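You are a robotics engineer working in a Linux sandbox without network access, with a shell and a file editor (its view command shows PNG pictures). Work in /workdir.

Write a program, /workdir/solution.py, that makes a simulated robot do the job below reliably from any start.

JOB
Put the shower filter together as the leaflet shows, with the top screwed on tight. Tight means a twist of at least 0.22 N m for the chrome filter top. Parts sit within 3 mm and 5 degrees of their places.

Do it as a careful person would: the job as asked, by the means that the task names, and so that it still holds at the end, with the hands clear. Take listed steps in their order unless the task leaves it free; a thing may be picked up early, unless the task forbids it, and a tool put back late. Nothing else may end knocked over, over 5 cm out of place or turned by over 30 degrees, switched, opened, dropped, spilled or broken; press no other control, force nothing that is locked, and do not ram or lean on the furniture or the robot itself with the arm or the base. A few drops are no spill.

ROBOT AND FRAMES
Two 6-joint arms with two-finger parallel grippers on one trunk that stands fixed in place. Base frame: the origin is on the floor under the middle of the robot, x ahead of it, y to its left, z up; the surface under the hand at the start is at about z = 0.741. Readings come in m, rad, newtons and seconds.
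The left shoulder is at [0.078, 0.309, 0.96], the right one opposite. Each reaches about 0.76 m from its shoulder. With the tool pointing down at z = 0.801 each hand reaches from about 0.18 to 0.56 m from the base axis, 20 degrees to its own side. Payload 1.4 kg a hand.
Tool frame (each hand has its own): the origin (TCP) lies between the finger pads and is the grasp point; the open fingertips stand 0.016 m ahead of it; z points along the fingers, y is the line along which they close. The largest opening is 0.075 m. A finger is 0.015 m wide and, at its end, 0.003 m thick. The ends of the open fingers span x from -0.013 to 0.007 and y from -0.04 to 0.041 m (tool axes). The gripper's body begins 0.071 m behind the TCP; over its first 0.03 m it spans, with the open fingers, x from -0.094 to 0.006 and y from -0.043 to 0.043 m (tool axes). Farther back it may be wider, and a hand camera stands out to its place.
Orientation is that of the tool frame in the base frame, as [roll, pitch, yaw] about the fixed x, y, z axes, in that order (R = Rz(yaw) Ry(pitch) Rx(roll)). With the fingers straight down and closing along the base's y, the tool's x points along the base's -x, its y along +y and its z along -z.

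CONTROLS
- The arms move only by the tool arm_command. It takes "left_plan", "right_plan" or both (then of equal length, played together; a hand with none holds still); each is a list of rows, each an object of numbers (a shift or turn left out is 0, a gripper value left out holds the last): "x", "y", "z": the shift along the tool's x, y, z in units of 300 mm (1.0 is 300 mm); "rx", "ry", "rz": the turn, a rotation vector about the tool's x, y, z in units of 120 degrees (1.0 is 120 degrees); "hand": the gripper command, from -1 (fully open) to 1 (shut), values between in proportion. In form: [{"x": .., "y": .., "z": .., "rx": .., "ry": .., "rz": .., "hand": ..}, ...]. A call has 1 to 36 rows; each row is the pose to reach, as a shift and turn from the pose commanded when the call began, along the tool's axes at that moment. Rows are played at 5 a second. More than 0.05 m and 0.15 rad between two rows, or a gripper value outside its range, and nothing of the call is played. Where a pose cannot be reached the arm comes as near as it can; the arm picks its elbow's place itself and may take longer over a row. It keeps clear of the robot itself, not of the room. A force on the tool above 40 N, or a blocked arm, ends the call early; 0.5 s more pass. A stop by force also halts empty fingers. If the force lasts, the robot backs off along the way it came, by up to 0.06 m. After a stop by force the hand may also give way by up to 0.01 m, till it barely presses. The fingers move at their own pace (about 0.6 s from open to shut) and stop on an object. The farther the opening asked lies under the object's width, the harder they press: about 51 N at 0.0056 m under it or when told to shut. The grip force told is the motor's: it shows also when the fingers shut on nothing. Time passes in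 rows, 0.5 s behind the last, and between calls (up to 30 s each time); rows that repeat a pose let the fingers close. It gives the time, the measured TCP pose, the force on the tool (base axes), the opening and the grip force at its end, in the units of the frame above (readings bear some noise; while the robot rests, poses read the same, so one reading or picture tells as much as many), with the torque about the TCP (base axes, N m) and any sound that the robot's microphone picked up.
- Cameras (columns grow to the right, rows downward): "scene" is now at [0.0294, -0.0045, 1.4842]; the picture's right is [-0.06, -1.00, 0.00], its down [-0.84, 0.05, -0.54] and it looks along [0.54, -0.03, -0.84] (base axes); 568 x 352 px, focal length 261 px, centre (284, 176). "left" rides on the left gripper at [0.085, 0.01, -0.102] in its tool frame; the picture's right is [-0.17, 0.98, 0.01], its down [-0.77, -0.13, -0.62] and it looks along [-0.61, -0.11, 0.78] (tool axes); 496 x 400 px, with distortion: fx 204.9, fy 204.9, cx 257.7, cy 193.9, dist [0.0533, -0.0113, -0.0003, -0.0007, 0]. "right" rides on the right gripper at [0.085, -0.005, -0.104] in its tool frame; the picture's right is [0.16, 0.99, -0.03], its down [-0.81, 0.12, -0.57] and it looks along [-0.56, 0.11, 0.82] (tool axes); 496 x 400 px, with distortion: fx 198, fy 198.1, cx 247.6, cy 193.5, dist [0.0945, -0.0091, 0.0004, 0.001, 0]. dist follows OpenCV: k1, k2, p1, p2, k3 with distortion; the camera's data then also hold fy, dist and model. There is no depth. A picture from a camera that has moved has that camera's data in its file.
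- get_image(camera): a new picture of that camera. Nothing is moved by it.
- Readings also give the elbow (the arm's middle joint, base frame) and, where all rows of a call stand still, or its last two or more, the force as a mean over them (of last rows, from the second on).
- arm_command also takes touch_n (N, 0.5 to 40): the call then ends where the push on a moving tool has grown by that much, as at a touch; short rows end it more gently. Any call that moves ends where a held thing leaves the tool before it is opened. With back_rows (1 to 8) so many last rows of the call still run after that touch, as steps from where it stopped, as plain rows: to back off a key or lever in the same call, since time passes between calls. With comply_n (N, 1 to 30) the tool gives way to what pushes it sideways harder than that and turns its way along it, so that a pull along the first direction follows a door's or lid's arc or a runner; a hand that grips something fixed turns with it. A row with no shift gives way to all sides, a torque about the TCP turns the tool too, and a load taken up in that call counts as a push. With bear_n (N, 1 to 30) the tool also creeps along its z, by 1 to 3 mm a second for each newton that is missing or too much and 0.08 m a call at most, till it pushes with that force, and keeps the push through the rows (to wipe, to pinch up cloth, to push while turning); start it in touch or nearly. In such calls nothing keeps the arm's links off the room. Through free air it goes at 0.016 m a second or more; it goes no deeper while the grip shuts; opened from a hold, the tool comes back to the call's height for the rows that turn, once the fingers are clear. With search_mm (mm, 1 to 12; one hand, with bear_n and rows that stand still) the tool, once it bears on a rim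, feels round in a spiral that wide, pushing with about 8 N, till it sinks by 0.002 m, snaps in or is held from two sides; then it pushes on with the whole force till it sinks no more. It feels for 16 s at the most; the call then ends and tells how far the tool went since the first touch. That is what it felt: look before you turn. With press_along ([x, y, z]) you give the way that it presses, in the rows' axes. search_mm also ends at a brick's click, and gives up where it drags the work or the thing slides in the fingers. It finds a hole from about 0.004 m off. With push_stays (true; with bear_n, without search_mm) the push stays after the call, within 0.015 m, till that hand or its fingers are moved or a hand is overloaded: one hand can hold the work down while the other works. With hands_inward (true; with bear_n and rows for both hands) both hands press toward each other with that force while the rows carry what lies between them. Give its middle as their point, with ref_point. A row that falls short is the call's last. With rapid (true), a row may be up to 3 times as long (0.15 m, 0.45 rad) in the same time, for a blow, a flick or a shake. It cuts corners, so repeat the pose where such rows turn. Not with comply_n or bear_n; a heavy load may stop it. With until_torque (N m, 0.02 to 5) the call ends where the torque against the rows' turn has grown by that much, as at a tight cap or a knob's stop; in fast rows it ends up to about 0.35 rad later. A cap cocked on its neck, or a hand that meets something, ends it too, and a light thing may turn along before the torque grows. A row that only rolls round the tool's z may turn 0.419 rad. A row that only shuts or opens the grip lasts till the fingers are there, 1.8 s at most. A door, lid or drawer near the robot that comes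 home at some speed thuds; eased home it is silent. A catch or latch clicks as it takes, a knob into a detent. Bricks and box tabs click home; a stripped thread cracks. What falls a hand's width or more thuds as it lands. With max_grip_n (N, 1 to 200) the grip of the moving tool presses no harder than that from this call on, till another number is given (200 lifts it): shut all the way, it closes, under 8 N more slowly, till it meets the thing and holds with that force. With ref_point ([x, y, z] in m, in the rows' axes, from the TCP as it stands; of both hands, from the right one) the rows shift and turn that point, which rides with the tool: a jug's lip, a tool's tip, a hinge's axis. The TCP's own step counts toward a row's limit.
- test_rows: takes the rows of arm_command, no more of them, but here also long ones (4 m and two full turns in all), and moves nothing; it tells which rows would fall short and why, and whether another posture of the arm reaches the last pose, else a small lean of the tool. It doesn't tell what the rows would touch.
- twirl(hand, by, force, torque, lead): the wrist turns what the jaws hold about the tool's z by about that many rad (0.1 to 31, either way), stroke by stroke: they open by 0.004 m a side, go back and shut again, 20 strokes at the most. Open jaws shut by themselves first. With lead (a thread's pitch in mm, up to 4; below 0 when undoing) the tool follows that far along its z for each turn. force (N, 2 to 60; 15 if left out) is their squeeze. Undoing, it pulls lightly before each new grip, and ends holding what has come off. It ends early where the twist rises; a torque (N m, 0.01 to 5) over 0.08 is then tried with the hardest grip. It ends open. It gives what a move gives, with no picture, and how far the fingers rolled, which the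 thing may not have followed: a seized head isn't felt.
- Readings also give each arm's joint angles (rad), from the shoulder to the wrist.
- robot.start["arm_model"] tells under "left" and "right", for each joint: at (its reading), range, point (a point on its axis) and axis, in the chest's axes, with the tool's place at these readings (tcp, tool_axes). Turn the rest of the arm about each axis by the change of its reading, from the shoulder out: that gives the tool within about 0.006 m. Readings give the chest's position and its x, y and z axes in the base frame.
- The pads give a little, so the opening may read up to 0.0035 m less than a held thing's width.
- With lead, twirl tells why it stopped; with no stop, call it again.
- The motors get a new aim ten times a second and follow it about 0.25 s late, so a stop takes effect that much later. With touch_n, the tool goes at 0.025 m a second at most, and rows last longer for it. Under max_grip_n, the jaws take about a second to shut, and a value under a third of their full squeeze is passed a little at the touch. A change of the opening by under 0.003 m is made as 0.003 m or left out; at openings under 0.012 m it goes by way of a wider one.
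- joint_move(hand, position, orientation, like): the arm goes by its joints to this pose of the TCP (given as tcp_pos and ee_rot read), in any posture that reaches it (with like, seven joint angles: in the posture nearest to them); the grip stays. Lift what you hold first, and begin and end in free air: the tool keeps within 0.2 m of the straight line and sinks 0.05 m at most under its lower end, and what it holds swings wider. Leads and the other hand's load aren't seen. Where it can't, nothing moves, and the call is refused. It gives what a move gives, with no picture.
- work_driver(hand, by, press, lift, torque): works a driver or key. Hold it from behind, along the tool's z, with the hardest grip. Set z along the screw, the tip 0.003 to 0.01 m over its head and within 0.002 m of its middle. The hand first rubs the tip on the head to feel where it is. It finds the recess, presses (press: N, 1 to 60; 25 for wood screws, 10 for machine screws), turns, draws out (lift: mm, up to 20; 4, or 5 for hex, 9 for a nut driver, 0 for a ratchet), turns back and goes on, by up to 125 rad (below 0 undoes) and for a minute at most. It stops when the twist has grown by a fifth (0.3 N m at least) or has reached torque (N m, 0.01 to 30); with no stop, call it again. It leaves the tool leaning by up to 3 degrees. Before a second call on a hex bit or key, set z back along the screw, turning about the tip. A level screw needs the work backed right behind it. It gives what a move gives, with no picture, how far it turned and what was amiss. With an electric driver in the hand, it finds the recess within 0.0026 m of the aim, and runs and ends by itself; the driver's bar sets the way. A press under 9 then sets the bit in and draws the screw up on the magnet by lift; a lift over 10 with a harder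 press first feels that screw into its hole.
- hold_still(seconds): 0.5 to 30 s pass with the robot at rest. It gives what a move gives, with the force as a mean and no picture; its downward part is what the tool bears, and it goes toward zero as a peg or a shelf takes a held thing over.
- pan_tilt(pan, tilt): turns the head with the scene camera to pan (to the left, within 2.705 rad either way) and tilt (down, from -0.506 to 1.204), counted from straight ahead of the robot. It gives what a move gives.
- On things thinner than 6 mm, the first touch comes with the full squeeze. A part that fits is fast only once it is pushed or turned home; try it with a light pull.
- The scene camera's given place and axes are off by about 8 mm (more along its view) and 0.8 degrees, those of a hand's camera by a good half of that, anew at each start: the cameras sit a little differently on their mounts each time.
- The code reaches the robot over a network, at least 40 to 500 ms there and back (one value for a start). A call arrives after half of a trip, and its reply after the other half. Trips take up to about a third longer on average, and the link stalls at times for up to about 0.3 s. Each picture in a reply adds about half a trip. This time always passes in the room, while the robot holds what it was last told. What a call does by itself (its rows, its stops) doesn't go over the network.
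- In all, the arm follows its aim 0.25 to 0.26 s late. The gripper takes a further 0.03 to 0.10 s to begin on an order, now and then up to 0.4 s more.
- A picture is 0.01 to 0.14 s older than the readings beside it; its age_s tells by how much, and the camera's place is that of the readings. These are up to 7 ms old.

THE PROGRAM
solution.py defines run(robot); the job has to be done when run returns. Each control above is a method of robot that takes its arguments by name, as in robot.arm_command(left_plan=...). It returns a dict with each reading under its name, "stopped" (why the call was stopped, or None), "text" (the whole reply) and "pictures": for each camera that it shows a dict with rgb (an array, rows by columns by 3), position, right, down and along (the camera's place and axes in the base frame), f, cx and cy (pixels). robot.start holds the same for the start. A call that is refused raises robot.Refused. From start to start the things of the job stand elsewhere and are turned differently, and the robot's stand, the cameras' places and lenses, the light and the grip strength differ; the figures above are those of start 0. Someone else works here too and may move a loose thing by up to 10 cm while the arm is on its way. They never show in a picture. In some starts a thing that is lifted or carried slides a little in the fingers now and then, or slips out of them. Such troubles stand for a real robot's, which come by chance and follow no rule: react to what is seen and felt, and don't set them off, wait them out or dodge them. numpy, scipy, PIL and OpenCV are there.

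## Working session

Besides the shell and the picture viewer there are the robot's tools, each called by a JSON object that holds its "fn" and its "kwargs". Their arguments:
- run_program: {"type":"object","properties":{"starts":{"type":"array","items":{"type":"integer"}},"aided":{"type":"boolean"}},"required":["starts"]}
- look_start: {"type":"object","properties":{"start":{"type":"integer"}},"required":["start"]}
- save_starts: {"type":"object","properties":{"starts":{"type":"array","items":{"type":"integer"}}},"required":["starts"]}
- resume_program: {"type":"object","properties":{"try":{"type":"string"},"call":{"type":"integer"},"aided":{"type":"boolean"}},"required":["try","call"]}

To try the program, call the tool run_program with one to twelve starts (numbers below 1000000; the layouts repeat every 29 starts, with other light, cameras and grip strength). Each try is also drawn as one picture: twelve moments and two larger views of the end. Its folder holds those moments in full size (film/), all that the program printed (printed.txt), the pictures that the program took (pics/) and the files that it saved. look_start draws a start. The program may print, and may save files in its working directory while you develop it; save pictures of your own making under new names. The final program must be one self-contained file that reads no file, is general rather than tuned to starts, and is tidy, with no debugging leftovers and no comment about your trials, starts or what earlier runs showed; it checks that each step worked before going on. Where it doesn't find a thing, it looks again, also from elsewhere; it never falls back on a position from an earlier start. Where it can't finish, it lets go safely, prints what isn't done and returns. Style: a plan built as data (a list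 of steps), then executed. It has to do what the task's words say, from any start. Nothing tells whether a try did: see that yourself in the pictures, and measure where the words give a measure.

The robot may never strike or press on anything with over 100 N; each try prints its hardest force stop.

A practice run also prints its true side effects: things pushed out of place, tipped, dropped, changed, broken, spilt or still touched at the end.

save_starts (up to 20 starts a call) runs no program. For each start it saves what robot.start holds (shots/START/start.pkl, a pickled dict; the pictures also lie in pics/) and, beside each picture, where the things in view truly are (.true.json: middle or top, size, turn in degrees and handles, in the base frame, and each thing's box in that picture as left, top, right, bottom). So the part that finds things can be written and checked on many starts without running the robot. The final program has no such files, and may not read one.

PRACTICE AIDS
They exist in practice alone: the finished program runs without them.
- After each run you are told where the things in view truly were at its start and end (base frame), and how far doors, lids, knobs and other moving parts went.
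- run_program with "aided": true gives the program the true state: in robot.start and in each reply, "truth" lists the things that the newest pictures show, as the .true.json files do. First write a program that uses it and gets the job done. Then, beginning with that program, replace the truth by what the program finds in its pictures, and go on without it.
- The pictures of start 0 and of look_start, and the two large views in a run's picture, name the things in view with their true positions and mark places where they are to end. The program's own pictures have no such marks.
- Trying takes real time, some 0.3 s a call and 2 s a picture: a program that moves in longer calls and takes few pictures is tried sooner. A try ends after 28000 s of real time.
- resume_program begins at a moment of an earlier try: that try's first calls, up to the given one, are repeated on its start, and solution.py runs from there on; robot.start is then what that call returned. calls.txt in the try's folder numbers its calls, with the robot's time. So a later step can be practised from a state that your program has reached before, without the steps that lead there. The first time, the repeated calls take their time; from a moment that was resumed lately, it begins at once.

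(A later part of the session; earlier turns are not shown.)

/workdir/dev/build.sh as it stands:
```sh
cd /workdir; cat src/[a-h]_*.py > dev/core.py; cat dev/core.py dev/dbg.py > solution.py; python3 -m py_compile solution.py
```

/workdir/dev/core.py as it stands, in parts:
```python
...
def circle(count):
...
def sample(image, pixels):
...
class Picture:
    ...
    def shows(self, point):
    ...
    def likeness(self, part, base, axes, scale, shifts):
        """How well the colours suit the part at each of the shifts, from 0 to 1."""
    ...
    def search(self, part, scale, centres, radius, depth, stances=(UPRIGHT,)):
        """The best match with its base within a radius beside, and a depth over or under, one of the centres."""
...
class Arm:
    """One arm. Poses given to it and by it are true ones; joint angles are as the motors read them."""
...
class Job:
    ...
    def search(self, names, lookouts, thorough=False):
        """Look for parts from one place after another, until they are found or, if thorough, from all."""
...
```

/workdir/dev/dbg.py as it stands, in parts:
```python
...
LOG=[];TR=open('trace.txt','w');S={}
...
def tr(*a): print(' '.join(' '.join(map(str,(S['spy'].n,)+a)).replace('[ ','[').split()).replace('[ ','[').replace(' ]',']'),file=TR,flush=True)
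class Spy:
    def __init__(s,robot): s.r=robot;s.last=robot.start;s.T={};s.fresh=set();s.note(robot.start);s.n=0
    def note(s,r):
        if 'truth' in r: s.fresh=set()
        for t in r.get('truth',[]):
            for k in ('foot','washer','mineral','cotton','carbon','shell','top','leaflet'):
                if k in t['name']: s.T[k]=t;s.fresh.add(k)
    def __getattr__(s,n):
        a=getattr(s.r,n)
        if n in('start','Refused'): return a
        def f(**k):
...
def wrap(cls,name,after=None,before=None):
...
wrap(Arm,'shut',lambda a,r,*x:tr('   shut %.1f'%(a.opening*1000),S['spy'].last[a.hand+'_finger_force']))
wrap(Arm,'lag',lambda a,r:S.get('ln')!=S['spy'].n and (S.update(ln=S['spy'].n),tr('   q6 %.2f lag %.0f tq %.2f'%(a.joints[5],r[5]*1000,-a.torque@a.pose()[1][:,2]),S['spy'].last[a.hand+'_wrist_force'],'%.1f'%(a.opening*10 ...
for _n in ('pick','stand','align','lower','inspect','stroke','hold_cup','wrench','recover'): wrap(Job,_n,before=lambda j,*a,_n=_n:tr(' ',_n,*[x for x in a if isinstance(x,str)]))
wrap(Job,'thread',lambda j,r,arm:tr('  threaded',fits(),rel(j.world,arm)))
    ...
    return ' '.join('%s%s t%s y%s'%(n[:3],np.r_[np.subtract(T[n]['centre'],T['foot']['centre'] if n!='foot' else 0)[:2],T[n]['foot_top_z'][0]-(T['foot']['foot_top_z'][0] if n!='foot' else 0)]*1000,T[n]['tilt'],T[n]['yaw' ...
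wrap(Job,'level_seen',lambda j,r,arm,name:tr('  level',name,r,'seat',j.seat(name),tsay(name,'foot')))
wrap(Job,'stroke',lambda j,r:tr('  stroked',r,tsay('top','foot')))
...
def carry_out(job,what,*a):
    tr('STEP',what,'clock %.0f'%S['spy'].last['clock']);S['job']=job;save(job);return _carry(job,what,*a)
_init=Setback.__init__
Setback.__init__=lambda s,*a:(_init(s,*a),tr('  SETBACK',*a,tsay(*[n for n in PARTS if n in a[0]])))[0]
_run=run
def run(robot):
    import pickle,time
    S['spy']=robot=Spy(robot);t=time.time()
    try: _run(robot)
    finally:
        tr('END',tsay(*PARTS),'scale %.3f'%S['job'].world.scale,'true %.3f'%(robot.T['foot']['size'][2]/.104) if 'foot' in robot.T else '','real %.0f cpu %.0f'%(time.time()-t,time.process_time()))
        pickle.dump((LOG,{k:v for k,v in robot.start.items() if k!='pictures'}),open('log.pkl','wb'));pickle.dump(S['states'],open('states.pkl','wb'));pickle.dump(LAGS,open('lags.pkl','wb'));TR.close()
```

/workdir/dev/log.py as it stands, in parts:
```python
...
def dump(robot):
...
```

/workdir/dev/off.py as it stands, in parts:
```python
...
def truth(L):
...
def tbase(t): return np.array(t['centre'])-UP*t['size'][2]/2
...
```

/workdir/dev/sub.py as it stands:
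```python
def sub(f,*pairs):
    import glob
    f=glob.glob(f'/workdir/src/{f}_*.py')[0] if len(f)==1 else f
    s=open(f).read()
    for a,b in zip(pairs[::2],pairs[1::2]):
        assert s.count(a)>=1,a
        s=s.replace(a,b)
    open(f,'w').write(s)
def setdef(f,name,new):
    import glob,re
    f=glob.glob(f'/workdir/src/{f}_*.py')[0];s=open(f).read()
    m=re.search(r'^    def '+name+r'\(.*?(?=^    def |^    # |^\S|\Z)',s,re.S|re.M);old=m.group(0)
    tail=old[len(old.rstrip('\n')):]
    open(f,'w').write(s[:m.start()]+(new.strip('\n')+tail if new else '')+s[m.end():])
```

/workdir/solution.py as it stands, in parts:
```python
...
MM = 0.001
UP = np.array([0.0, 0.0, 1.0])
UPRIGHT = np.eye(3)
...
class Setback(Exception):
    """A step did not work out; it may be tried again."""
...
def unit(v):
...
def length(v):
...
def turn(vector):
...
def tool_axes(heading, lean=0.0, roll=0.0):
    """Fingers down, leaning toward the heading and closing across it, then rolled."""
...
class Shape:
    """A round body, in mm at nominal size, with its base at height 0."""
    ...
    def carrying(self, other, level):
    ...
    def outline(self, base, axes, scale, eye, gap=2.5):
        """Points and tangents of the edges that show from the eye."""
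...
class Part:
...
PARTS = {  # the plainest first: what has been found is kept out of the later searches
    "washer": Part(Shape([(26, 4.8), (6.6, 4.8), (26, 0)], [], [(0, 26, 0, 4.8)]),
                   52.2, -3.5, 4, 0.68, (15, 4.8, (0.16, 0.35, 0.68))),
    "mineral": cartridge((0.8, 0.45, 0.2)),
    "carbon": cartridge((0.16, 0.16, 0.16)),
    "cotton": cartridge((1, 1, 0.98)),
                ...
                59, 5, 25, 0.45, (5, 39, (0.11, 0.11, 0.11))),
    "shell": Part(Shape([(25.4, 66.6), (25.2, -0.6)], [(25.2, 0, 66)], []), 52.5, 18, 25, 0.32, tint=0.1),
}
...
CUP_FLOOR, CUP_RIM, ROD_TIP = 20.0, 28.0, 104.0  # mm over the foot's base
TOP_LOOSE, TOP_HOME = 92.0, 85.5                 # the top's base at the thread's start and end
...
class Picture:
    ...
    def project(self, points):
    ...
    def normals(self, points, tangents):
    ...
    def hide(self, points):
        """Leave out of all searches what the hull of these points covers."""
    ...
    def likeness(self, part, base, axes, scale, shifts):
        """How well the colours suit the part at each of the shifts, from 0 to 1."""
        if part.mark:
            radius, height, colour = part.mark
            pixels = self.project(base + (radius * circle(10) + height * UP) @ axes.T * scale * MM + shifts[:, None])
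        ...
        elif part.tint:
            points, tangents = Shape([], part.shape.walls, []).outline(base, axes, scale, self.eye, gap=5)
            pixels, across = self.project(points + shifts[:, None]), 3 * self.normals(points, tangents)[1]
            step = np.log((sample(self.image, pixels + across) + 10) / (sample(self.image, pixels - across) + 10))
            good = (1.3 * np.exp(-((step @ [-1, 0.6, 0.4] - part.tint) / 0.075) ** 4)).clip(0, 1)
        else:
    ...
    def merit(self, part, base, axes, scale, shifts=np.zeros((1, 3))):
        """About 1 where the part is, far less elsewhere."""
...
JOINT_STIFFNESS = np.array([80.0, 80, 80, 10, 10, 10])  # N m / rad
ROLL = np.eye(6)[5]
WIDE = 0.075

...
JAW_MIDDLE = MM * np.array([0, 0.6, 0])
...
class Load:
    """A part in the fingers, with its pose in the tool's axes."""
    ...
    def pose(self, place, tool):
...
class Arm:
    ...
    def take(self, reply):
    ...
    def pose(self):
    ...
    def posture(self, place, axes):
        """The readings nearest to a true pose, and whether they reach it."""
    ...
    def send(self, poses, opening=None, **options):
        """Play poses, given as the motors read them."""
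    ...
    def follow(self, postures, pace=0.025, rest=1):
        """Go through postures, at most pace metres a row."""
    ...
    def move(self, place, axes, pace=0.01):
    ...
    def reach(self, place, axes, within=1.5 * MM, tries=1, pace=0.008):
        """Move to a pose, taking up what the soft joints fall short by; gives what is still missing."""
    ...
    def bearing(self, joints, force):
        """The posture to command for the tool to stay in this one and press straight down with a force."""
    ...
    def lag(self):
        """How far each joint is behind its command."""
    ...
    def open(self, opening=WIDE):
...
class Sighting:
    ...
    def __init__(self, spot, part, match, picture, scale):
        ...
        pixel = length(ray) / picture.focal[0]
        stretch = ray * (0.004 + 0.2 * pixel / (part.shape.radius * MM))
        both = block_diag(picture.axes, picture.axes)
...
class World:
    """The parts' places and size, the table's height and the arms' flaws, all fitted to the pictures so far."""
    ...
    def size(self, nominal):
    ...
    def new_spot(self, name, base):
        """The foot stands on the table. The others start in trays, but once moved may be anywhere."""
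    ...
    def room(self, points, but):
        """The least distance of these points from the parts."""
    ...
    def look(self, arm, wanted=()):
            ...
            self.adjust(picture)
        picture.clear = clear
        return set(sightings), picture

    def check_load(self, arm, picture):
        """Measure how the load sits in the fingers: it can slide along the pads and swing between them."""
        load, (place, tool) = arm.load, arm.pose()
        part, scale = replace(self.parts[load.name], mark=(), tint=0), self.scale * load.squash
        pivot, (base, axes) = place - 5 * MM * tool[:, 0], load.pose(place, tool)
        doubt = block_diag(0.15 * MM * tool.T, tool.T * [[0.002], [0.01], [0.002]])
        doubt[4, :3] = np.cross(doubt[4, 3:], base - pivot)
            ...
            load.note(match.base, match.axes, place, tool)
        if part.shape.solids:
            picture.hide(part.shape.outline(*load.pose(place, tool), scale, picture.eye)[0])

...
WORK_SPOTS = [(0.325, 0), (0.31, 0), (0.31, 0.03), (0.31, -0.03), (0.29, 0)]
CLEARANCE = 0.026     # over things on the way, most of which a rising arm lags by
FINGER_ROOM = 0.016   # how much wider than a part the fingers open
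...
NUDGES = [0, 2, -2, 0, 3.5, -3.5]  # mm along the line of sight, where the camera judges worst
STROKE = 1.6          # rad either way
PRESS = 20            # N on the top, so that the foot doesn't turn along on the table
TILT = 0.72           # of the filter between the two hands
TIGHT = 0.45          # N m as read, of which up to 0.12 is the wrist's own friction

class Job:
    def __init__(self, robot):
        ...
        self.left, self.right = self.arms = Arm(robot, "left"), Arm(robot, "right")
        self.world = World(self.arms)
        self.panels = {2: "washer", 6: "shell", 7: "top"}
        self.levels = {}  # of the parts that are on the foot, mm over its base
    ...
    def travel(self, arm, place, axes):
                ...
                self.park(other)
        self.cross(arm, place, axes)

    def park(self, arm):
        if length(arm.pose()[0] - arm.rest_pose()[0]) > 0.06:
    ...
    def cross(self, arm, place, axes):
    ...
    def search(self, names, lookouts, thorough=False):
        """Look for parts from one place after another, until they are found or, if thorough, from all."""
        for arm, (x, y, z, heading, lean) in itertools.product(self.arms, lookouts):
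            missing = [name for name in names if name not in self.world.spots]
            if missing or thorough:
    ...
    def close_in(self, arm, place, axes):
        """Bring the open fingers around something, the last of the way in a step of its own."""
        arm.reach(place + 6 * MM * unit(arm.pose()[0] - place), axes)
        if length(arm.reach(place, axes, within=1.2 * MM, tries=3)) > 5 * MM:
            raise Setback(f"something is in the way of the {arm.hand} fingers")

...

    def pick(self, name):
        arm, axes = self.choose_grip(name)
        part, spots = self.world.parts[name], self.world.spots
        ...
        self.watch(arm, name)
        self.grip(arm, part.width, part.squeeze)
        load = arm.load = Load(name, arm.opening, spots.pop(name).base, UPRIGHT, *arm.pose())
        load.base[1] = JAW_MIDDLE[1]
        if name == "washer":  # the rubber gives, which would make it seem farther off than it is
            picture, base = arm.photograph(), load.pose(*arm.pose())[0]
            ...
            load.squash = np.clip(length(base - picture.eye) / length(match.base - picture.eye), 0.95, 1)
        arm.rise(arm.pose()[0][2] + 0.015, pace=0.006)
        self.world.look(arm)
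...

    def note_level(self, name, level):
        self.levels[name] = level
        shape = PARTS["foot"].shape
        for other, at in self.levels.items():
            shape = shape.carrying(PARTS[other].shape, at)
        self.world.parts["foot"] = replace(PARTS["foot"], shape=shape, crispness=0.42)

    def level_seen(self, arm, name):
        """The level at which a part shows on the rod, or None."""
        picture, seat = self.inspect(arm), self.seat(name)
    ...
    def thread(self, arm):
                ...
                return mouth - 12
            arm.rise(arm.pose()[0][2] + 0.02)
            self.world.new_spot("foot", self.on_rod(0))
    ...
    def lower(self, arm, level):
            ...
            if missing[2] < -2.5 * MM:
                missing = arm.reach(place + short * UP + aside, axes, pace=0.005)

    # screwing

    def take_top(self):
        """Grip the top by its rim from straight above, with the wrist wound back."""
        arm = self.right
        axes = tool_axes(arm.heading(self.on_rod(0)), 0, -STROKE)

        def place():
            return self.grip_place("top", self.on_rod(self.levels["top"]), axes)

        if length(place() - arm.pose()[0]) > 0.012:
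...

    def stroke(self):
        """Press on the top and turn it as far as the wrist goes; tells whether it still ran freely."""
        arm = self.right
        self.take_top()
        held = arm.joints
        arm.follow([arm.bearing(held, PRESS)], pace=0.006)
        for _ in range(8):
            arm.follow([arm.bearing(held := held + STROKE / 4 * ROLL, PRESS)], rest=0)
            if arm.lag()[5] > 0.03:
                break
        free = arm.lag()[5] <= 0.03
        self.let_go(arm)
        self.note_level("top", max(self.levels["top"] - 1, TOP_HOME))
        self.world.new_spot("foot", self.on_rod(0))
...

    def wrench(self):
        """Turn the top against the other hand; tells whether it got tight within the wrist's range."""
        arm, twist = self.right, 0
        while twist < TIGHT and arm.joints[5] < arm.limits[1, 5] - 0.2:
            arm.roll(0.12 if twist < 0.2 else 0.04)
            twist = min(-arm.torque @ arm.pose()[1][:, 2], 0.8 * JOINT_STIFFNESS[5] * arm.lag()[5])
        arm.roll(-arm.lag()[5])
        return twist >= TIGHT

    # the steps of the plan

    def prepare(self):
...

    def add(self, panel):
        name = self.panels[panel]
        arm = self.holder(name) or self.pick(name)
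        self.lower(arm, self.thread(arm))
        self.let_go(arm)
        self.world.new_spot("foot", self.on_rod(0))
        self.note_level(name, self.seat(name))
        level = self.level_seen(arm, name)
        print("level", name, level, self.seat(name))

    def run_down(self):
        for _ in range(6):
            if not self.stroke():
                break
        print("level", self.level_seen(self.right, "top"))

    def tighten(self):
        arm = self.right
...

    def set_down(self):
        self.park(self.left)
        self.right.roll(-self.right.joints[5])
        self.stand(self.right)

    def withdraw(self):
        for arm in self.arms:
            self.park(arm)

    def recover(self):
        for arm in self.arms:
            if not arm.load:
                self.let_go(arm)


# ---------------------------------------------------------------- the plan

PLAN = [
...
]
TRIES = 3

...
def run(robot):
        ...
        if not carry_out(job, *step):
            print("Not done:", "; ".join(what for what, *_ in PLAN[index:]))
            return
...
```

View /workdir/view/a.png

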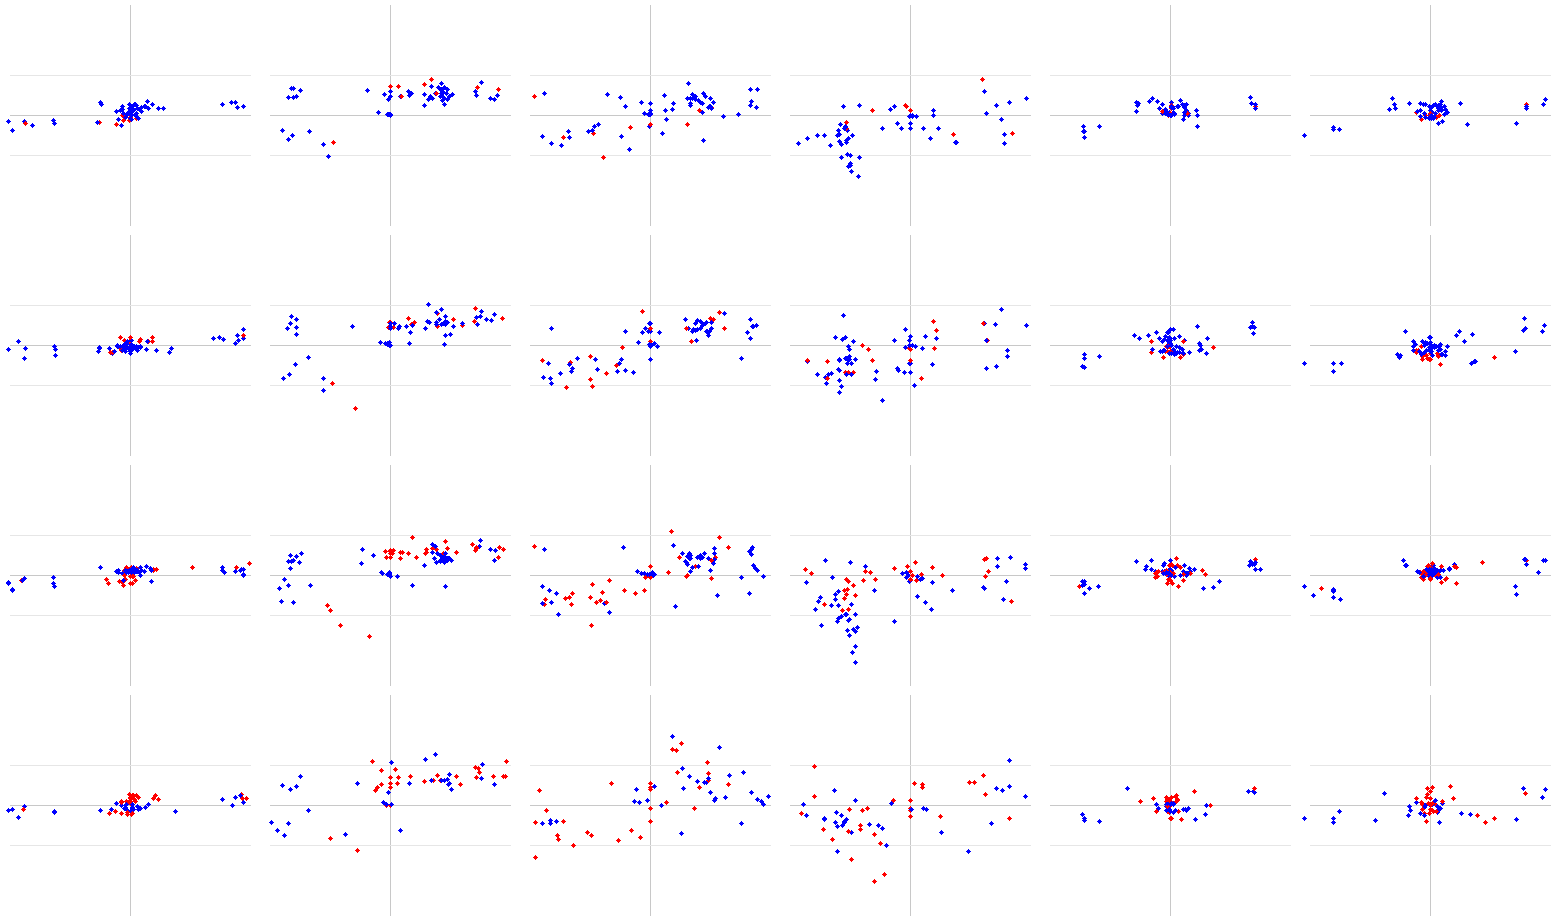

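```bash
cd /workdir && cat > dev/e1.py <<'E'
exec(open('dev/sub.py').read())
sub('b','''    "shell": Part(Shape([(25.4, 66.6), (25.2, -0.6)], [(25.2, 0, 66)], []), 52.5, 18, 25, 0.32, tint=0.1),''',
'''    "shell": Part(Shape([(26.5, 66), (24, 66), (26.5, 0), (24, 0)], [(26.5, 0, 66), (24, 0, 66)], []),
                  52.5, 18, 25, 0.27, tint=0.15),''')
sub('c','''        if part.mark:
''','''        if part.mark and (self.eye - base) @ axes[:, 2] > (part.mark[1] + 25) * MM:
''',
'''            points, tangents = Shape([], part.shape.walls, []).outline(base, axes, scale, self.eye, gap=5)
            pixels, across = self.project(points + shifts[:, None]), 3 * self.normals(points, tangents)[1]
''','''            wall = Shape([], [np.mean(part.shape.walls, 0)], [])
            points, tangents = wall.outline(base, axes, scale, self.eye, gap=5)
            pixels, across = self.project(points + shifts[:, None]), 3.2 * self.normals(points, tangents)[1]
''','- part.tint) / 0.075) ** 4)).clip(0, 1)','- part.tint) / 0.125) ** 6)).clip(0, 1)')
sub('f','''(0.004 + 0.2 * pixel / (part.shape.radius * MM))''','''(0.004 + (0.6 if part.tint else 0.2) * pixel / (part.shape.radius * MM))''',
'''        pivot, (base, axes) = place - 5 * MM * tool[:, 0], load.pose(place, tool)
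''','''        if not part.shape.solids and "foot" in self.spots:  # the stack would show through it
            picture.hide(self.parts["foot"].shape.outline(self.spots["foot"].base, UPRIGHT, scale, picture.eye)[0])
        pivot, (base, axes) = place - 5 * MM * tool[:, 0], load.pose(place, tool)
''',
'''        load, (place, tool) = arm.load, arm.pose()
''','''        load, (place, tool), clear = arm.load, arm.pose(), picture.clear.copy()
''',
'''        if part.shape.solids:
            picture.hide(part''','''        picture.clear = clear
        if part.shape.solids:
            picture.hide(part''')
sub('e','''ROLL = np.eye(6)[5]
''','''JOINT_FRICTION = np.array([3, 18, 11, 7, 5, 5]) / 1000  # rad that a joint stays behind its command
''')
setdef('e','rise','''
    def rise(self, height):
        """Go straight up, with each joint's friction taken up first."""
        place, axes = self.pose()
        goal = self.posture(place + height * UP, axes)[0]
        lead = JOINT_FRICTION * ((goal - self.joints) / 0.005).clip(-1, 1)
        self.follow([self.joints + lead, goal + lead], pace=0.008)
''')
setdef('e','roll','''
    def roll(self, angle, rest=0):
        """Turn the tool about its z; gives the torque that it then exerts."""
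        place, axes = self.command
        shares = np.r_[np.linspace(0, 1, 2 + int(abs(angle) / 0.3))[1:], [1] * rest]
        self.send([(place, axes @ turn(angle * share * UP)) for share in shares])
        return -self.torque @ axes[:, 2]
''')
sub('g','''        self.world = World(self.arms)
''','''        self.busy = self.left  # the arm that may be over the table
        self.world = World(self.arms)
''','''        self.cross(arm, place, axes)

    def park''','''        self.busy = arm
        self.cross(arm, place, axes)

    def park''',
'''        for arm, (x, y, z, heading, lean) in itertools.product(self.arms, lookouts):
''','''        arms = sorted(self.arms, key=lambda arm: arm is not self.busy)
        for arm, (x, y, z, heading, lean) in itertools.product(arms, lookouts):
''',
'''        arm.reach(place + 6 * MM * unit(arm.pose()[0] - place), axes)
        if length(arm.reach(place, axes, within=1.2 * MM, tries=3)) > 5 * MM:
''','''        away = arm.pose()[0] - place
        if length(away) > 10 * MM:
            arm.reach(place + 6 * MM * unit(away), axes)
        if length(away) > 2 * MM and length(arm.reach(place, axes, within=1.2 * MM, tries=3)) > 6 * MM:
''',
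'arm.rise(arm.pose()[0][2] + 0.015, pace=0.006)','arm.rise(0.02)','arm.rise(arm.pose()[0][2] + 0.02)','arm.rise(0.02)',
'TIGHT = 0.45          # N m as read, of which up to 0.12 is the wrist\'s own friction','SNUG, TIGHT = 0.2, 0.5  # N m as read, of which up to 0.15 is the wrist\'s own friction',
'CLEARANCE = 0.026 ','SPARE_SPOTS = [(0.31, 0.1), (0.31, -0.1)]\nCLEARANCE = 0.026 ')
setdef('g','stand','''
    def stand(self, arm, places=WORK_SPOTS):
        """Stand the load on the first of some places that is free, and see that it stays."""
        name = arm.load.name
        bases = [np.array([x, y, self.world.table]) for x, y in places]
        base = max(bases, key=lambda base: min(self.world.room(base[None], but=name), 0.06))
        self.travel(arm, *self.upright_at(arm, base + 0.025 * UP))
        self.world.look(arm)
        arm.reach(*self.upright_at(arm, base + 0.01 * UP))
        arm.move(*self.upright_at(arm, base - 0.004 * UP), pace=0.003)
        self.let_go(arm)
        self.world.new_spot(name, base)
        self.inspect(name)
''')
setdef('g','inspect','''
    def inspect(self, name):
        """Look at a part from its side."""
        base, arm = self.spot(name).base, self.busy
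        heading = np.clip(arm.heading(base) - 0.25 * arm.side, -1.3, 1.3)
        self.travel(arm, base + turn(heading * UP) @ [-0.065, 0, 0.095], tool_axes(heading, 0.5))
        return self.watch(arm, name)
''')
setdef('g','note_level','''
    def note_level(self, name, level):
        """From now on the foot is known by its outline with this part on it, or with no level, without it."""
        self.levels = {other: at for other, at in {**self.levels, name: level}.items() if at is not None}
        shape = PARTS["foot"].shape
        for other, at in self.levels.items():
            shape = shape.carrying(PARTS[other].shape, at)
        self.world.parts["foot"] = replace(PARTS["foot"], shape=shape, crispness=0.4)
''')
setdef('g','level_seen','''
    def level_seen(self, name, expected):
        """The level at which a part shows on the rod, or None."""
        self.note_level(name, expected)
        try:
            self.world.new_spot("foot", self.on_rod(0))
            picture, rises = self.inspect("foot"), np.arange(-8, ROD_TIP + 1 - expected, 0.5)
        finally:
            self.note_level(name, None)
        merits = picture.merit(PARTS[name], self.on_rod(expected), UPRIGHT, self.world.scale,
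                               self.world.size(rises)[:, None] * UP)
        if merits.max() > 0.3:
            self.note_level(name, expected + rises[merits.argmax()])
        return self.levels.get(name)
''')
sub('g','''                missing = arm.reach(place + short * UP + aside, axes, pace=0.005)
''','''                missing = arm.reach(place + short * UP + aside, axes, pace=0.005)
        self.let_go(arm)

    def help_down(self, name):
        """Take hold again of a part that hangs on the rod, and lower it."""
        arm, level = self.busy, self.levels[name]
        axes = tool_axes(arm.heading(self.on_rod(0)), LEAN)
        self.travel(arm, self.grip_place(name, self.on_rod(ROD_TIP), axes), axes)
        self.close_in(arm, self.grip_place(name, self.on_rod(max(level, CUP_RIM + 3 - PARTS[name].fingertips)), axes), axes)
        self.take(arm, name, self.on_rod(level))
        self.lower(arm, level)
''',
'''        self.grip(arm, part.width, part.squeeze)
        load = arm.load = Load(name, arm.opening, spots.pop(name).base, UPRIGHT, *arm.pose())
        load.base[1] = JAW_MIDDLE[1]
''','''        load = self.take(arm, name, spots[name].base)
        del spots[name]
''',
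'''    def pick(self, name):
''','''    def take(self, arm, name, base):
        """Shut the fingers on a part that stands between them, which brings it to their middle."""
        self.grip(arm, PARTS[name].width, PARTS[name].squeeze)
        arm.load = Load(name, arm.opening, base, UPRIGHT, *arm.pose())
        arm.load.base[1] = JAW_MIDDLE[1]
        return arm.load

    def pick(self, name):
''')
setdef('g','stroke','''
    def stroke(self):
        """Press on the top and turn it as far as the wrist goes; tells whether it still ran freely."""
        arm = self.right
        self.take_top()
        arm.follow([arm.bearing(arm.joints, PRESS)], pace=0.008, rest=0)
        free = arm.roll(2 * STROKE, rest=2) < SNUG
        self.let_go(arm)
        self.note_level("top", max(self.levels["top"] - 1, TOP_HOME))
        self.world.new_spot("foot", self.on_rod(0))
        arm.roll(-STROKE - arm.joints[5])
        return free
''')
setdef('g','wrench','''
    def wrench(self):
        """Turn the top against the other hand; tells whether it got tight within the wrist's range."""
        arm, twist = self.right, 0
        while twist < TIGHT and arm.joints[5] + arm.lag()[5] < arm.limits[1, 5] - 0.2:
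            twist = arm.roll(0.1 if twist < SNUG else 0.04, rest=1)
        arm.roll(-arm.lag()[5])
        return twist >= TIGHT
''')
setdef('g','add','''
    def add(self, panel):
        name = self.panels[panel]
        seat, lost = self.seat(name), not self.holder(name) and name not in self.world.spots
        if not lost or self.level_seen(name, seat) is None:
            arm = self.holder(name) or self.pick(name)
            self.lower(arm, self.thread(arm))
        elif self.levels[name] > seat + SEATED:
            self.help_down(name)
        level = self.level_seen(name, seat)
        if level is None or level > seat + SEATED:
            raise Setback(f"the {name} isn't in its place")
        self.note_level(name, seat)
''')
setdef('g','run_down','''
    def run_down(self):
        for _ in range(8):
            if not self.stroke():
                break
        self.check_top()
''')
sub('g','''    # the steps of the plan
''','''    def check_top(self):
        level = self.level_seen("top", self.levels["top"])
        self.note_level("top", level or TOP_LOOSE)
        if self.levels["top"] > TOP_HOME + SEATED:
            raise Setback("the top isn't all the way down")

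    # the steps of the plan
''','STROKE = 1.6 ','SEATED = 2.6          # mm over its seat at most\nSTROKE = 1.6 ',
'''        self.take_top()
        cup = np.r_[WORK_SPOTS[0], self.world.table + 0.052]
        arm.load = Load("foot", arm.opening, self.world.spots.pop("foot").base, UPRIGHT, *arm.pose())
        arm.rise(0.02)
''','''        if not arm.load:
            self.take_top()
            arm.load = Load("foot", arm.opening, self.world.spots.pop("foot").base, UPRIGHT, *arm.pose())
            arm.rise(0.02)
        cup = np.r_[WORK_SPOTS[0], self.world.table + 0.052]
''')
setdef('g','set_down','''
    def set_down(self):
        self.park(self.left)
        if self.right.load:
            self.right.roll(-self.right.joints[5])
            self.stand(self.right)
        self.check_top()
''')
setdef('g','withdraw','''
    def withdraw(self):
        for arm in self.arms:
            if arm.load:
                self.stand(arm, SPARE_SPOTS[::arm.side])
            self.park(arm)
''')
setdef('g','recover','''
    def recover(self):
        """After a setback, let go of whatever isn't being carried."""
        if length(self.left.pose()[0] - self.right.pose()[0]) < 0.13:
            self.leave_cup()
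        if not self.busy.load:
            self.let_go(self.busy)
''')
sub('h','''            print("Not done:"''','''            carry_out(job, "let go", Job.recover)
            carry_out(job, *PLAN[-1])
            print("Not done:"''','TRIES = 3','TRIES = 4')
sub('dev/dbg.py',"lambda j,r,arm,name:tr('  level'","lambda j,r,name,e:tr('  level'",
"'clock %.0f'%S['spy'].last['clock'])","'clock %.0f'%S['spy'].last['clock'],'real %.0f'%(time.time()-T0))","LOG=[];","import time;T0=time.time();LOG=[];",
"""                if k in t['name']: s.T[k]=t;s.fresh.add(k)
""","""                if k in t['name']:
                    o=s.T.get(k);s.T[k]=t;s.fresh.add(k);j=S.get('job')
                    if o and j and not j.holder(k) and not(k in j.levels) and (length(np.subtract(o['centre'],t['centre']))>0.008 or abs(o['tilt']-t['tilt'])>8): tr('  MOVED',k,o['centre'],t['centre'],'t',t['tilt'])
""","'top','leaflet')","'top','leaflet','blue cartridge tray','parts tray')",
"wrap(Arm,'lag',lambda a,r:S.get('ln')!=S['spy'].n and (S.update(ln=S['spy'].n),tr('   q6 %.2f lag %.0f tq %.2f'%(a.joints[5],r[5]*1000,-a.torque@a.pose()[1][:,2]),S['spy'].last[a.hand+'_wrist_force'],'%.1f'%(a.opening*1000))))",
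"wrap(Arm,'roll',lambda a,r,*x,**k:tr('   q6 %.2f lag %.0f tq %.2f'%(a.joints[5],a.lag()[5]*1000,r),S['spy'].last[a.hand+'_wrist_force'],'%.1f'%(a.opening*1000)))\nwrap(Arm,'rise',lambda a,r,h:tr('   rise',(a.pose()[0]-S['p0'])*1000),lambda a,h:S.update(p0=a.pose()[0]))",
"'wrench','recover')","'wrench','recover','help_down')",
"    try: _run(robot)\n","    try: (resumed if 'STATE' in globals() else _run)(robot)\n",
"_run=run\n","""_run=run
def resumed(robot):
    import pickle,base64,zlib
    root,ids=pickle.loads(zlib.decompress(base64.b64decode(STATE)));made={}
    def build(o):
        if isinstance(o,tuple) and len(o)==2 and isinstance(o[0],str) and o[0]=='@':
            if o[1] not in made:
                c,d=ids[o[1]];made[o[1]]=x=object.__new__(globals()[c]);vars(x).update(build(d))
            return made[o[1]]
        if isinstance(o,dict): return {k:build(v) for k,v in o.items()}
        if isinstance(o,(list,tuple)): return type(o)(build(v) for v in o)
        return o
    job=S['job']=build(root);job.robot=job.left.robot=job.right.robot=robot;robot.n=FROM;exec(PATCH)
    for step in PLAN[FIRST:LAST]:
        if not carry_out(job,*step): print('not done');return
""")
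E
python3 dev/e1.py && sh dev/build.sh && cat > dev/resume.py <<'E'
# resume.py RUN CALL FIRST [LAST] [PATCH]
import sys,pickle,zlib,base64,os
os.system('sh dev/build.sh');a=sys.argv+['99',''][len(sys.argv)-4:]
s=pickle.load(open(f"runs/{a[1].replace('_','_start')}/states.pkl",'rb'))[int(a[2])]
open('solution.py','a').write(f"STATE={base64.b64encode(zlib.compress(s))!r}\nFROM={a[2]};FIRST={a[3]};LAST={a[4]};PATCH={a[5]!r}\n")
E
python3 - <<'E'
import json;print([t['name'] for t in (lambda d:d if isinstance(d,list) else d['things'])(json.load(open(__import__('glob').glob('/workdir/shots/6/pics/*scene*.true.json')[0])))])
E
cat dev/tw.py dev/off.py
```

```text
['chrome filter foot', 'blue sealing washer', 'mineral cartridge', 'cotton cartridge', 'carbon cartridge', 'clear filter shell', 'chrome filter top', 'green filter tray', 'blue cartridge tray']
exec(open('dev/core.py').read());exec(open('dev/off.py').read())
for s in map(int,sys.argv[2:]):
    L,rb=load(f'runs/{sys.argv[1]}_start{s}/log.pkl');T=truth(L);A={h:Arm(rb,h) for h in('left','right')};W=World(list(A.values()));t=time.time();o=[]
    for i,l in enumerate(L[1:]):
        a=A[l['cam']];a.take(l['read']);rb.data=l['data']
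        seen,p=W.look(a,CARTRIDGES+('foot',) if a.side>0 else ('washer','foot','top','shell'));o.append(''.join(n[0] if n!='carbon' else 'k' for n in PARTS if n in seen))
    E=np.array([W.spots[k].base-np.r_[T[k]['centre'][:2],T[k]['foot_top_z'][0]] for k in W.spots]);P=np.array([T[k]['centre'] for k in W.spots]);P-=P.mean(0);m=E.mean(0);E-=m
    c=np.cross(UP,P);yaw=(c*E).sum()/(c*c).sum();E-=yaw*c
    print(s,' '.join(o),'n',len(W.spots),'scale %.3f true %.3f'%(W.scale,T['foot']['size'][2]/0.104),'shift',(m*1000).round(0),'yaw %.3f'%yaw,'res',abs(E*1000).max(0).round(1),'low trust',sum(x.trust<0.5 for v in W.views for x in v[2].values()),'t %.0f'%(time.time()-t),flush=True)
    spots=list(dict.fromkeys(s.spot for _,_,x in W.views for s in x.values()));ends=np.cumsum([0,19,19]+[3]*len(spots)+[2]);columns={key: slice(a, b) for key, a, b in zip([*W.arms, *spots, None], ends, ends[1:])}
    for a in W.arms: a.play*=0
    for i,v in enumerate(W.views):
        miss,_,nz=W.equations(*v,columns)
        for (k,x),mm in zip(v[2].items(),miss.reshape(-1,5)):
            if x.trust<0.7 or s==6: print('    view',i,k,'trust %.2f'%x.trust,(mm*1000).round(1),'range %.2f'%length(x.ray),len(spots))
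# offline replay helpers
import pickle,time,sys,glob
np.set_printoptions(precision=3, suppress=True, linewidth=190)
class Fake:
    def __init__(s,start): s.start=start
    def get_image(s,camera): return {'pictures':{camera:s.data}}
def load(f):
    L,start=pickle.load(open(f,'rb'))
    for l in L:
        if 'data' in l: l['data']['rgb']=cv2.imdecode(l['data']['rgb'],1)
    return L,Fake(start)
def shot(arm,l):
    arm.take(l['read']);arm.robot.data=l['data'];return arm.photograph()
def truth(L):
    T={}
    for l in L[::-1]: T.update(l.get('T',{}))
    return T
def tbase(t): return np.array(t['centre'])-UP*t['size'][2]/2
def draw(pic,items,z=2):
    im=cv2.resize(np.uint8(pic.image*(0.6+0.4*pic.clear[...,None]))[...,::-1],None,fx=z,fy=z,interpolation=cv2.INTER_CUBIC)
    for shape,base,axes,s,col in items:
        for p in pic.project(shape.outline(base,axes,s,pic.eye)[0]): cv2.circle(im,tuple(int(v) for v in ((p+0.5)*z-0.5).round()),0 if z<3 else 1,col,-1)
    return im[::-1,::-1].copy()
```

```bash
cd /workdir && sed -i "s/'parts tray'/'green filter tray'/" dev/dbg.py && sh dev/build.sh && export OMP_NUM_THREADS=1 OPENBLAS_NUM_THREADS=1 && (python3 dev/tw.py 021 0 1 2 3 4 5 > /tmp/a.txt & python3 dev/tw.py 021 6 7 8 9 10 11 > /tmp/b.txt; wait); cat /tmp/a.txt /tmp/b.txt | grep -v "^    view"
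```

```text
0 mkcf mkc mkcf wmkcfs wmkfs mkf n 6 scale 0.968 true 0.981 shift [ 0. -3.  3.] yaw 0.012 res [0.7 2.2 0.3] low trust 1 t 18
1 mkcf mkcf kcf wmkcfs ws mcfs n 6 scale 1.064 true 1.048 shift [-9. -5.  5.] yaw -0.005 res [2.1 4.9 0.2] low trust 2 t 17
2 mkcf mkc mkcf wmkcf wkcs mkcf n 6 scale 0.959 true 0.962 shift [ 3. -2.  2.] yaw -0.009 res [1.6 3.7 0.8] low trust 0 t 24
3 kcf kc f wfts wts wfts n 6 scale 1.025 true 1.029 shift [-13.  22.  -3.] yaw -0.005 res [15.6 95.7  0.8] low trust 2 t 19
4 kf kf f wfts wts wfts n 5 scale 0.985 true 0.981 shift [ 4.  3. -3.] yaw 0.014 res [1.2 6.1 0.8] low trust 0 t 18
5 mkcf mkc mkcf wmcfts wfts mkcfs n 7 scale 1.061 true 1.067 shift [ 7. -2. -3.] yaw 0.001 res [1.  2.5 0.8] low trust 0 t 15
6 mkcf mkc kcf wmkcfts wts mkcfs n 7 scale 0.972 true 0.990 shift [7. 4. 6.] yaw 0.006 res [0.7 0.9 0.6] low trust 0 t 19
7 mkcf mkcf mf wmcfts wts wcf n 7 scale 1.088 true 1.077 shift [ 0.  1. -1.] yaw 0.008 res [4.  3.8 0.6] low trust 1 t 18
8 mkcf mkc kcf wmcfts wcfts mkcf n 7 scale 1.025 true 1.029 shift [-8. -0.  6.] yaw 0.002 res [1.5 2.9 0.7] low trust 0 t 17
9 mkcf mkcf f wfts wts wkfts n 7 scale 0.971 true 0.971 shift [-7.  9. -3.] yaw 0.016 res [2.3 5.7 0.3] low trust 0 t 18
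10 mkcf mkc mkf wmcfts wts mcf n 7 scale 0.949 true 0.952 shift [-6.  1.  6.] yaw 0.004 res [1.7 2.6 0.3] low trust 0 t 18
11 mkcf mkc mkcf wmkcfts wcfts kcf n 7 scale 1.019 true 1.029 shift [-7. -2. -2.] yaw 0.004 res [1.9 1.7 0.8] low trust 0 t 21
```

```bash
cd /workdir && export OMP_NUM_THREADS=1 OPENBLAS_NUM_THREADS=1 && cat > dev/tm.py <<'E'
# merit at the true places vs. best elsewhere, on survey pictures
exec(open('dev/core.py').read());exec(open('dev/off.py').read())
OUT=[]
for s in sys.argv[2:]:
    L,rb=load(f'runs/{s.replace("_","_start")}/log.pkl');L=[l for l in L if l['cam']!='scene' and (s<'022' or 8<l['n']<26)];T=truth(L);A={h:Arm(rb,h) for h in('left','right')};W=World(list(A.values()))
    for k in PARTS: W.new_spot(k,tbase(T[k]))
    for rnd in range(2):
      for i,l in enumerate(L):
        a=A[l['cam']];a.take(l['read']);rb.data=l['data'];seen,p=W.look(a)
        if rnd:
            E=np.mean([W.spots[k].base-tbase(T[k]) for k in PARTS if any(k in v[2] for v in W.views)],0)
            for k,part in PARTS.items():
                b=tbase(T[k])+E
                if p.shows(b) and length(b-p.eye)<0.46:
                    m=p.search(replace(part,mark=(),tint=0),W.scale,[b],0.01,0.006)
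                    if m.shown>0.8:
                        col=None
                        if part.mark: col=sample(p.image,p.project(m.base+(part.mark[0]*circle(10)+part.mark[1]*UP)@m.axes.T*W.scale*MM))/p.white
                        OUT.append((s,l['n'],k,m.merit,p.likeness(part,m.base,m.axes,W.scale,np.zeros((1,3)))[0],col))
    print(s,' | '.join(k[:3]+' '+' '.join('%d*%d'%(o[3]*100,o[4]*10) for o in OUT if o[0]==s and o[2]==k) for k in PARTS).replace('*10',''),flush=True)
pickle.dump(OUT,open(sys.argv[1],'wb'))
E
(python3 dev/tm.py /tmp/a.pkl 021_{0,1,2,3,4,5} > /tmp/a.txt & python3 dev/tm.py /tmp/b.pkl 021_{6,7,8,9,10,11} > /tmp/b.txt; wait); cat /tmp/a.txt /tmp/b.txt
```

```text
021_0 was 97*9 | min 105*9 108*9 109*9 104*9 | car 104*9 101*9 110*9 102*9 104*9 | cot 93*9 98*9 91*9 | foo 88 107 107 104 | top  | she 120*8 138*9
021_1 was 103*9 105*9 | min 108*9 107*9 92*9 | car 109*9 110*9 109*9 | cot 99*9 95*9 | foo 109 107 102 100 99 | top  | she 114*9 122*8 117*6
021_2 was 91*9 105*9 | min 105*9 108*9 107*9 102*9 | car 104*9 107*9 108*9 94*9 103*9 | cot 95*9 97*9 98*9 70*9 93*9 83*9 | foo 101 99 94 88 | top  | she 105*6 117*8
021_3 was 107*9 107*9 106*9 | min  | car 106*9 106*9 | cot 93*9 89*9 | foo 96 116 100 111 | top 84*9 83*9 | she 106*8 108*8
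021_4 was 102*9 107*9 101*9 104*9 | min  | car 103*9 | cot  | foo 105 115 104 | top 89*9 92*9 89*9 79*9 | she 142*9 158 154 122*9 127*9
021_5 was 96*9 106*9 106*9 | min 108*9 109*9 106*9 108*9 | car 105*9 106*9 103*9 | cot 100*9 97*9 101*9 89*9 | foo 97 101 100 105 115 | top 101*9 98*9 | she 110*9 108*8
021_6 was 94*9 103*9 106*9 | min 107*9 109*9 103*9 | car 109*9 104*9 104*9 106*9 | cot 96*9 92*9 97*9 | foo 103 112 95 108 | top 106*9 99*9 | she 118*8 104*9 96*6
021_7 was 99*9 72*6 101*9 97*9 97*9 101*9 | min 106*9 109*9 | car 110*9 109*9 | cot 97*9 95*9 75*9 | foo 99 98 112 88 102 | top 103*9 108*9 | she 100*9 108*9
021_8 was 96*9 106*9 107*9 | min 109*9 110*9 | car 98*9 98*9 | cot 92*9 94*9 98*9 88*9 86*9 | foo 97 95 101 111 86 | top 101*9 | she 121*7 123*6
021_9 was 99*9 105*9 103*9 101*9 105*9 | min 99*9 98*9 | car 102*9 105*9 | cot 92*9 | foo 116 121 106 | top 131*9 119*9 126*9 115*9 | she 128*9 128*9 109*9 110*9
021_10 was 93*9 103*9 104*9 | min 108*9 109*9 108*9 100*9 | car 101*9 102*9 | cot 97*9 96*9 94*9 | foo 90 86 109 108 | top 90*9 87*9 | she 107 124
021_11 was 105*9 106*9 | min 104*9 108*9 107*9 | car 100*9 101*9 107*9 104*9 108*9 | cot 95*9 82*9 95*9 90*9 | foo 101 117 118 115 | top 93*9 99*9 | she 111*9 120*9
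```

{"fn": "run_program", "kwargs": {"starts": [0,1,3,4], "aided": true}}

```text
start 0: the program ran to its end; ended at 471 s after 213 calls; force stops 0; side effects: none; picture: runs/026_start0/film.png
truly, at the start (base frame, m): chrome filter foot middle [0.483, -0.078, 0.792], turned -14.0 degrees; blue sealing washer middle [0.426, -0.225, 0.756], turned 79.0 degrees; mineral cartridge middle [0.532, 0.115, 0.757], turned 45.0 degrees; cotton cartridge middle [0.569, 0.185, 0.757], turned -63.0 degrees; carbon cartridge middle [0.591, 0.098, 0.757], turned -172.0 degrees; clear filter shell middle [0.531, -0.222, 0.779], turned 162.0 degrees; chrome filter top middle [0.423, -0.32, 0.765], turned -21.0 degrees; green filter tray middle [0.468, -0.271, 0.747], turned -90.0 degrees
truly, at the end (base frame, m): chrome filter foot middle [0.319, -0.008, 0.792], turned 2.0 degrees; blue sealing washer middle [0.324, -0.003, 0.785], turned 145.0 degrees; mineral cartridge middle [0.532, 0.115, 0.757], turned 45.0 degrees; cotton cartridge middle [0.569, 0.185, 0.757], turned -63.0 degrees; carbon cartridge middle [0.591, 0.098, 0.757], turned -172.0 degrees; clear filter shell middle [0.531, -0.222, 0.779], turned 162.0 degrees; chrome filter top middle [0.423, -0.32, 0.765], turned -21.0 degrees; green filter tray middle [0.468, -0.271, 0.747], turned -90.0 degrees
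stand the foot where both hands reach it: the foot is no longer where it was
put in the washer: the washer isn't in its place
put in the washer: the washer is nowhere to be seen
put in the washer: the washer is nowhere to be seen
put in the washer: the washer is nowhere to be seen
Not done: put in the washer; put on the first cartridge; put on the second cartridge; put on the third cartridge; put on the shell; put on the top; run the top down its thread; tighten the top; stand the filter on the table; take the hands away

start 1: the program ran to its end; ended at 196 s after 106 calls; force stops 0; side effects: none; picture: runs/026_start1/film.png
truly, at the start (base frame, m): chrome filter foot middle [0.506, 0.047, 0.791], turned 20.0 degrees; blue sealing washer middle [0.44, -0.167, 0.751], turned -58.0 degrees; cotton cartridge middle [0.476, 0.162, 0.753], turned 87.0 degrees; carbon cartridge middle [0.543, 0.197, 0.753], turned -45.0 degrees; mineral cartridge middle [0.451, 0.218, 0.753], turned 73.0 degrees; clear filter shell middle [0.515, -0.147, 0.777], turned 133.0 degrees; chrome filter top middle [0.431, -0.253, 0.761], turned 65.0 degrees; green filter tray middle [0.485, -0.207, 0.742], turned -82.0 degrees; blue cartridge tray middle [0.512, 0.212, 0.742], turned -78.0 degrees
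truly, at the end (base frame, m): chrome filter foot middle [0.326, 0.01, 0.791], turned -5.0 degrees; blue sealing washer middle [0.322, -0.095, 0.739], turned -36.0 degrees; cotton cartridge middle [0.476, 0.162, 0.753], turned 87.0 degrees; carbon cartridge middle [0.543, 0.197, 0.753], turned -45.0 degrees; mineral cartridge middle [0.451, 0.218, 0.753], turned 73.0 degrees; clear filter shell middle [0.515, -0.147, 0.777], turned 133.0 degrees; chrome filter top middle [0.431, -0.253, 0.761], turned 65.0 degrees; green filter tray middle [0.485, -0.207, 0.742], turned -82.0 degrees; blue cartridge tray middle [0.512, 0.212, 0.742], turned -78.0 degrees
put in the washer: the foot is no longer where it was
put in the washer: the foot is no longer where it was
put in the washer: the foot is no longer where it was
put in the washer: the foot is no longer where it was
Not done: put in the washer; put on the first cartridge; put on the second cartridge; put on the third cartridge; put on the shell; put on the top; run the top down its thread; tighten the top; stand the filter on the table; take the hands away

start 3: the program ran to its end; ended at 229 s after 103 calls; force stops 0; side effects: none; picture: runs/026_start3/film.png
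truly, at the start (base frame, m): chrome filter foot middle [0.461, 0.029, 0.799], turned 6.0 degrees; blue sealing washer middle [0.527, -0.159, 0.761], turned 86.0 degrees; carbon cartridge middle [0.545, 0.235, 0.763], turned -12.0 degrees; mineral cartridge middle [0.432, 0.272, 0.763], turned -157.0 degrees; cotton cartridge middle [0.522, 0.305, 0.763], turned -135.0 degrees; clear filter shell middle [0.54, -0.256, 0.786], turned -176.0 degrees; chrome filter top middle [0.631, -0.244, 0.771], turned 128.0 degrees; blue cartridge tray middle [0.494, 0.239, 0.752], turned -74.0 degrees
truly, at the end (base frame, m): chrome filter foot middle [0.33, 0.008, 0.799], turned -10.0 degrees; blue sealing washer middle [0.33, 0.007, 0.768], turned 116.0 degrees; carbon cartridge middle [0.545, 0.235, 0.763], turned -12.0 degrees; mineral cartridge middle [0.432, 0.272, 0.763], turned -157.0 degrees; cotton cartridge middle [0.522, 0.305, 0.763], turned -135.0 degrees; clear filter shell middle [0.54, -0.256, 0.786], turned -176.0 degrees; chrome filter top middle [0.631, -0.244, 0.771], turned 128.0 degrees; blue cartridge tray middle [0.494, 0.239, 0.752], turned -74.0 degrees; green filter tray middle [0.572, -0.197, 0.752], turned -79.0 degrees
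put in the washer: the washer isn't in its place
put in the washer: the right fingers didn't get the hold they should
put in the washer: the right fingers didn't get the hold they should
put in the washer: stopped in row 2 (right hand): the held thing left the tool; the commanded pose is now the measured one
Not done: put in the washer; put on the first cartridge; put on the second cartridge; put on the third cartridge; put on the shell; put on the top; run the top down its thread; tighten the top; stand the filter on the table; take the hands away

start 4: the program ran to its end; ended at 427 s after 243 calls; force stops 0; side effects: none; picture: runs/026_start4/film.png
truly, at the start (base frame, m): chrome filter foot middle [0.436, 0.085, 0.798], turned 76.0 degrees; blue sealing washer middle [0.435, -0.03, 0.762], turned -51.0 degrees; mineral cartridge middle [0.421, 0.274, 0.763], turned 37.0 degrees; cotton cartridge middle [0.386, 0.363, 0.763], turned 149.0 degrees; carbon cartridge middle [0.488, 0.348, 0.763], turned 176.0 degrees; clear filter shell middle [0.503, -0.032, 0.785], turned 115.0 degrees; chrome filter top middle [0.551, -0.097, 0.771], turned -16.0 degrees; blue cartridge tray middle [0.431, 0.333, 0.753], turned -64.0 degrees; filter leaflet middle [0.719, 0.134, 0.876], turned -88.0 degrees; green filter tray middle [0.491, -0.063, 0.753], turned -73.0 degrees
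truly, at the end (base frame, m): chrome filter foot middle [0.324, 0.005, 0.798], turned 49.0 degrees; blue sealing washer middle [0.325, 0.005, 0.768], turned -25.0 degrees; mineral cartridge middle [0.325, 0.005, 0.781], turned -7.0 degrees; cotton cartridge middle [0.386, 0.363, 0.763], turned 149.0 degrees; carbon cartridge middle [0.488, 0.348, 0.763], turned 176.0 degrees; clear filter shell middle [0.503, -0.032, 0.785], turned 115.0 degrees; chrome filter top middle [0.551, -0.097, 0.771], turned -16.0 degrees; blue cartridge tray middle [0.431, 0.333, 0.753], turned -64.0 degrees
stand the foot where both hands reach it: the foot is no longer where it was
put in the washer: the foot is no longer where it was
put in the washer: the foot is no longer where it was
put in the washer: the foot is no longer where it was
put on the first cartridge: the mineral is no longer where it was
put on the second cartridge: the cotton is no longer where it was
put on the second cartridge: the cotton is no longer where it was
put on the second cartridge: the cotton is no longer where it was
put on the second cartridge: the cotton is no longer where it was
Not done: put on the second cartridge; put on the third cartridge; put on the shell; put on the top; run the top down its thread; tighten the top; stand the filter on the table; take the hands away
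```

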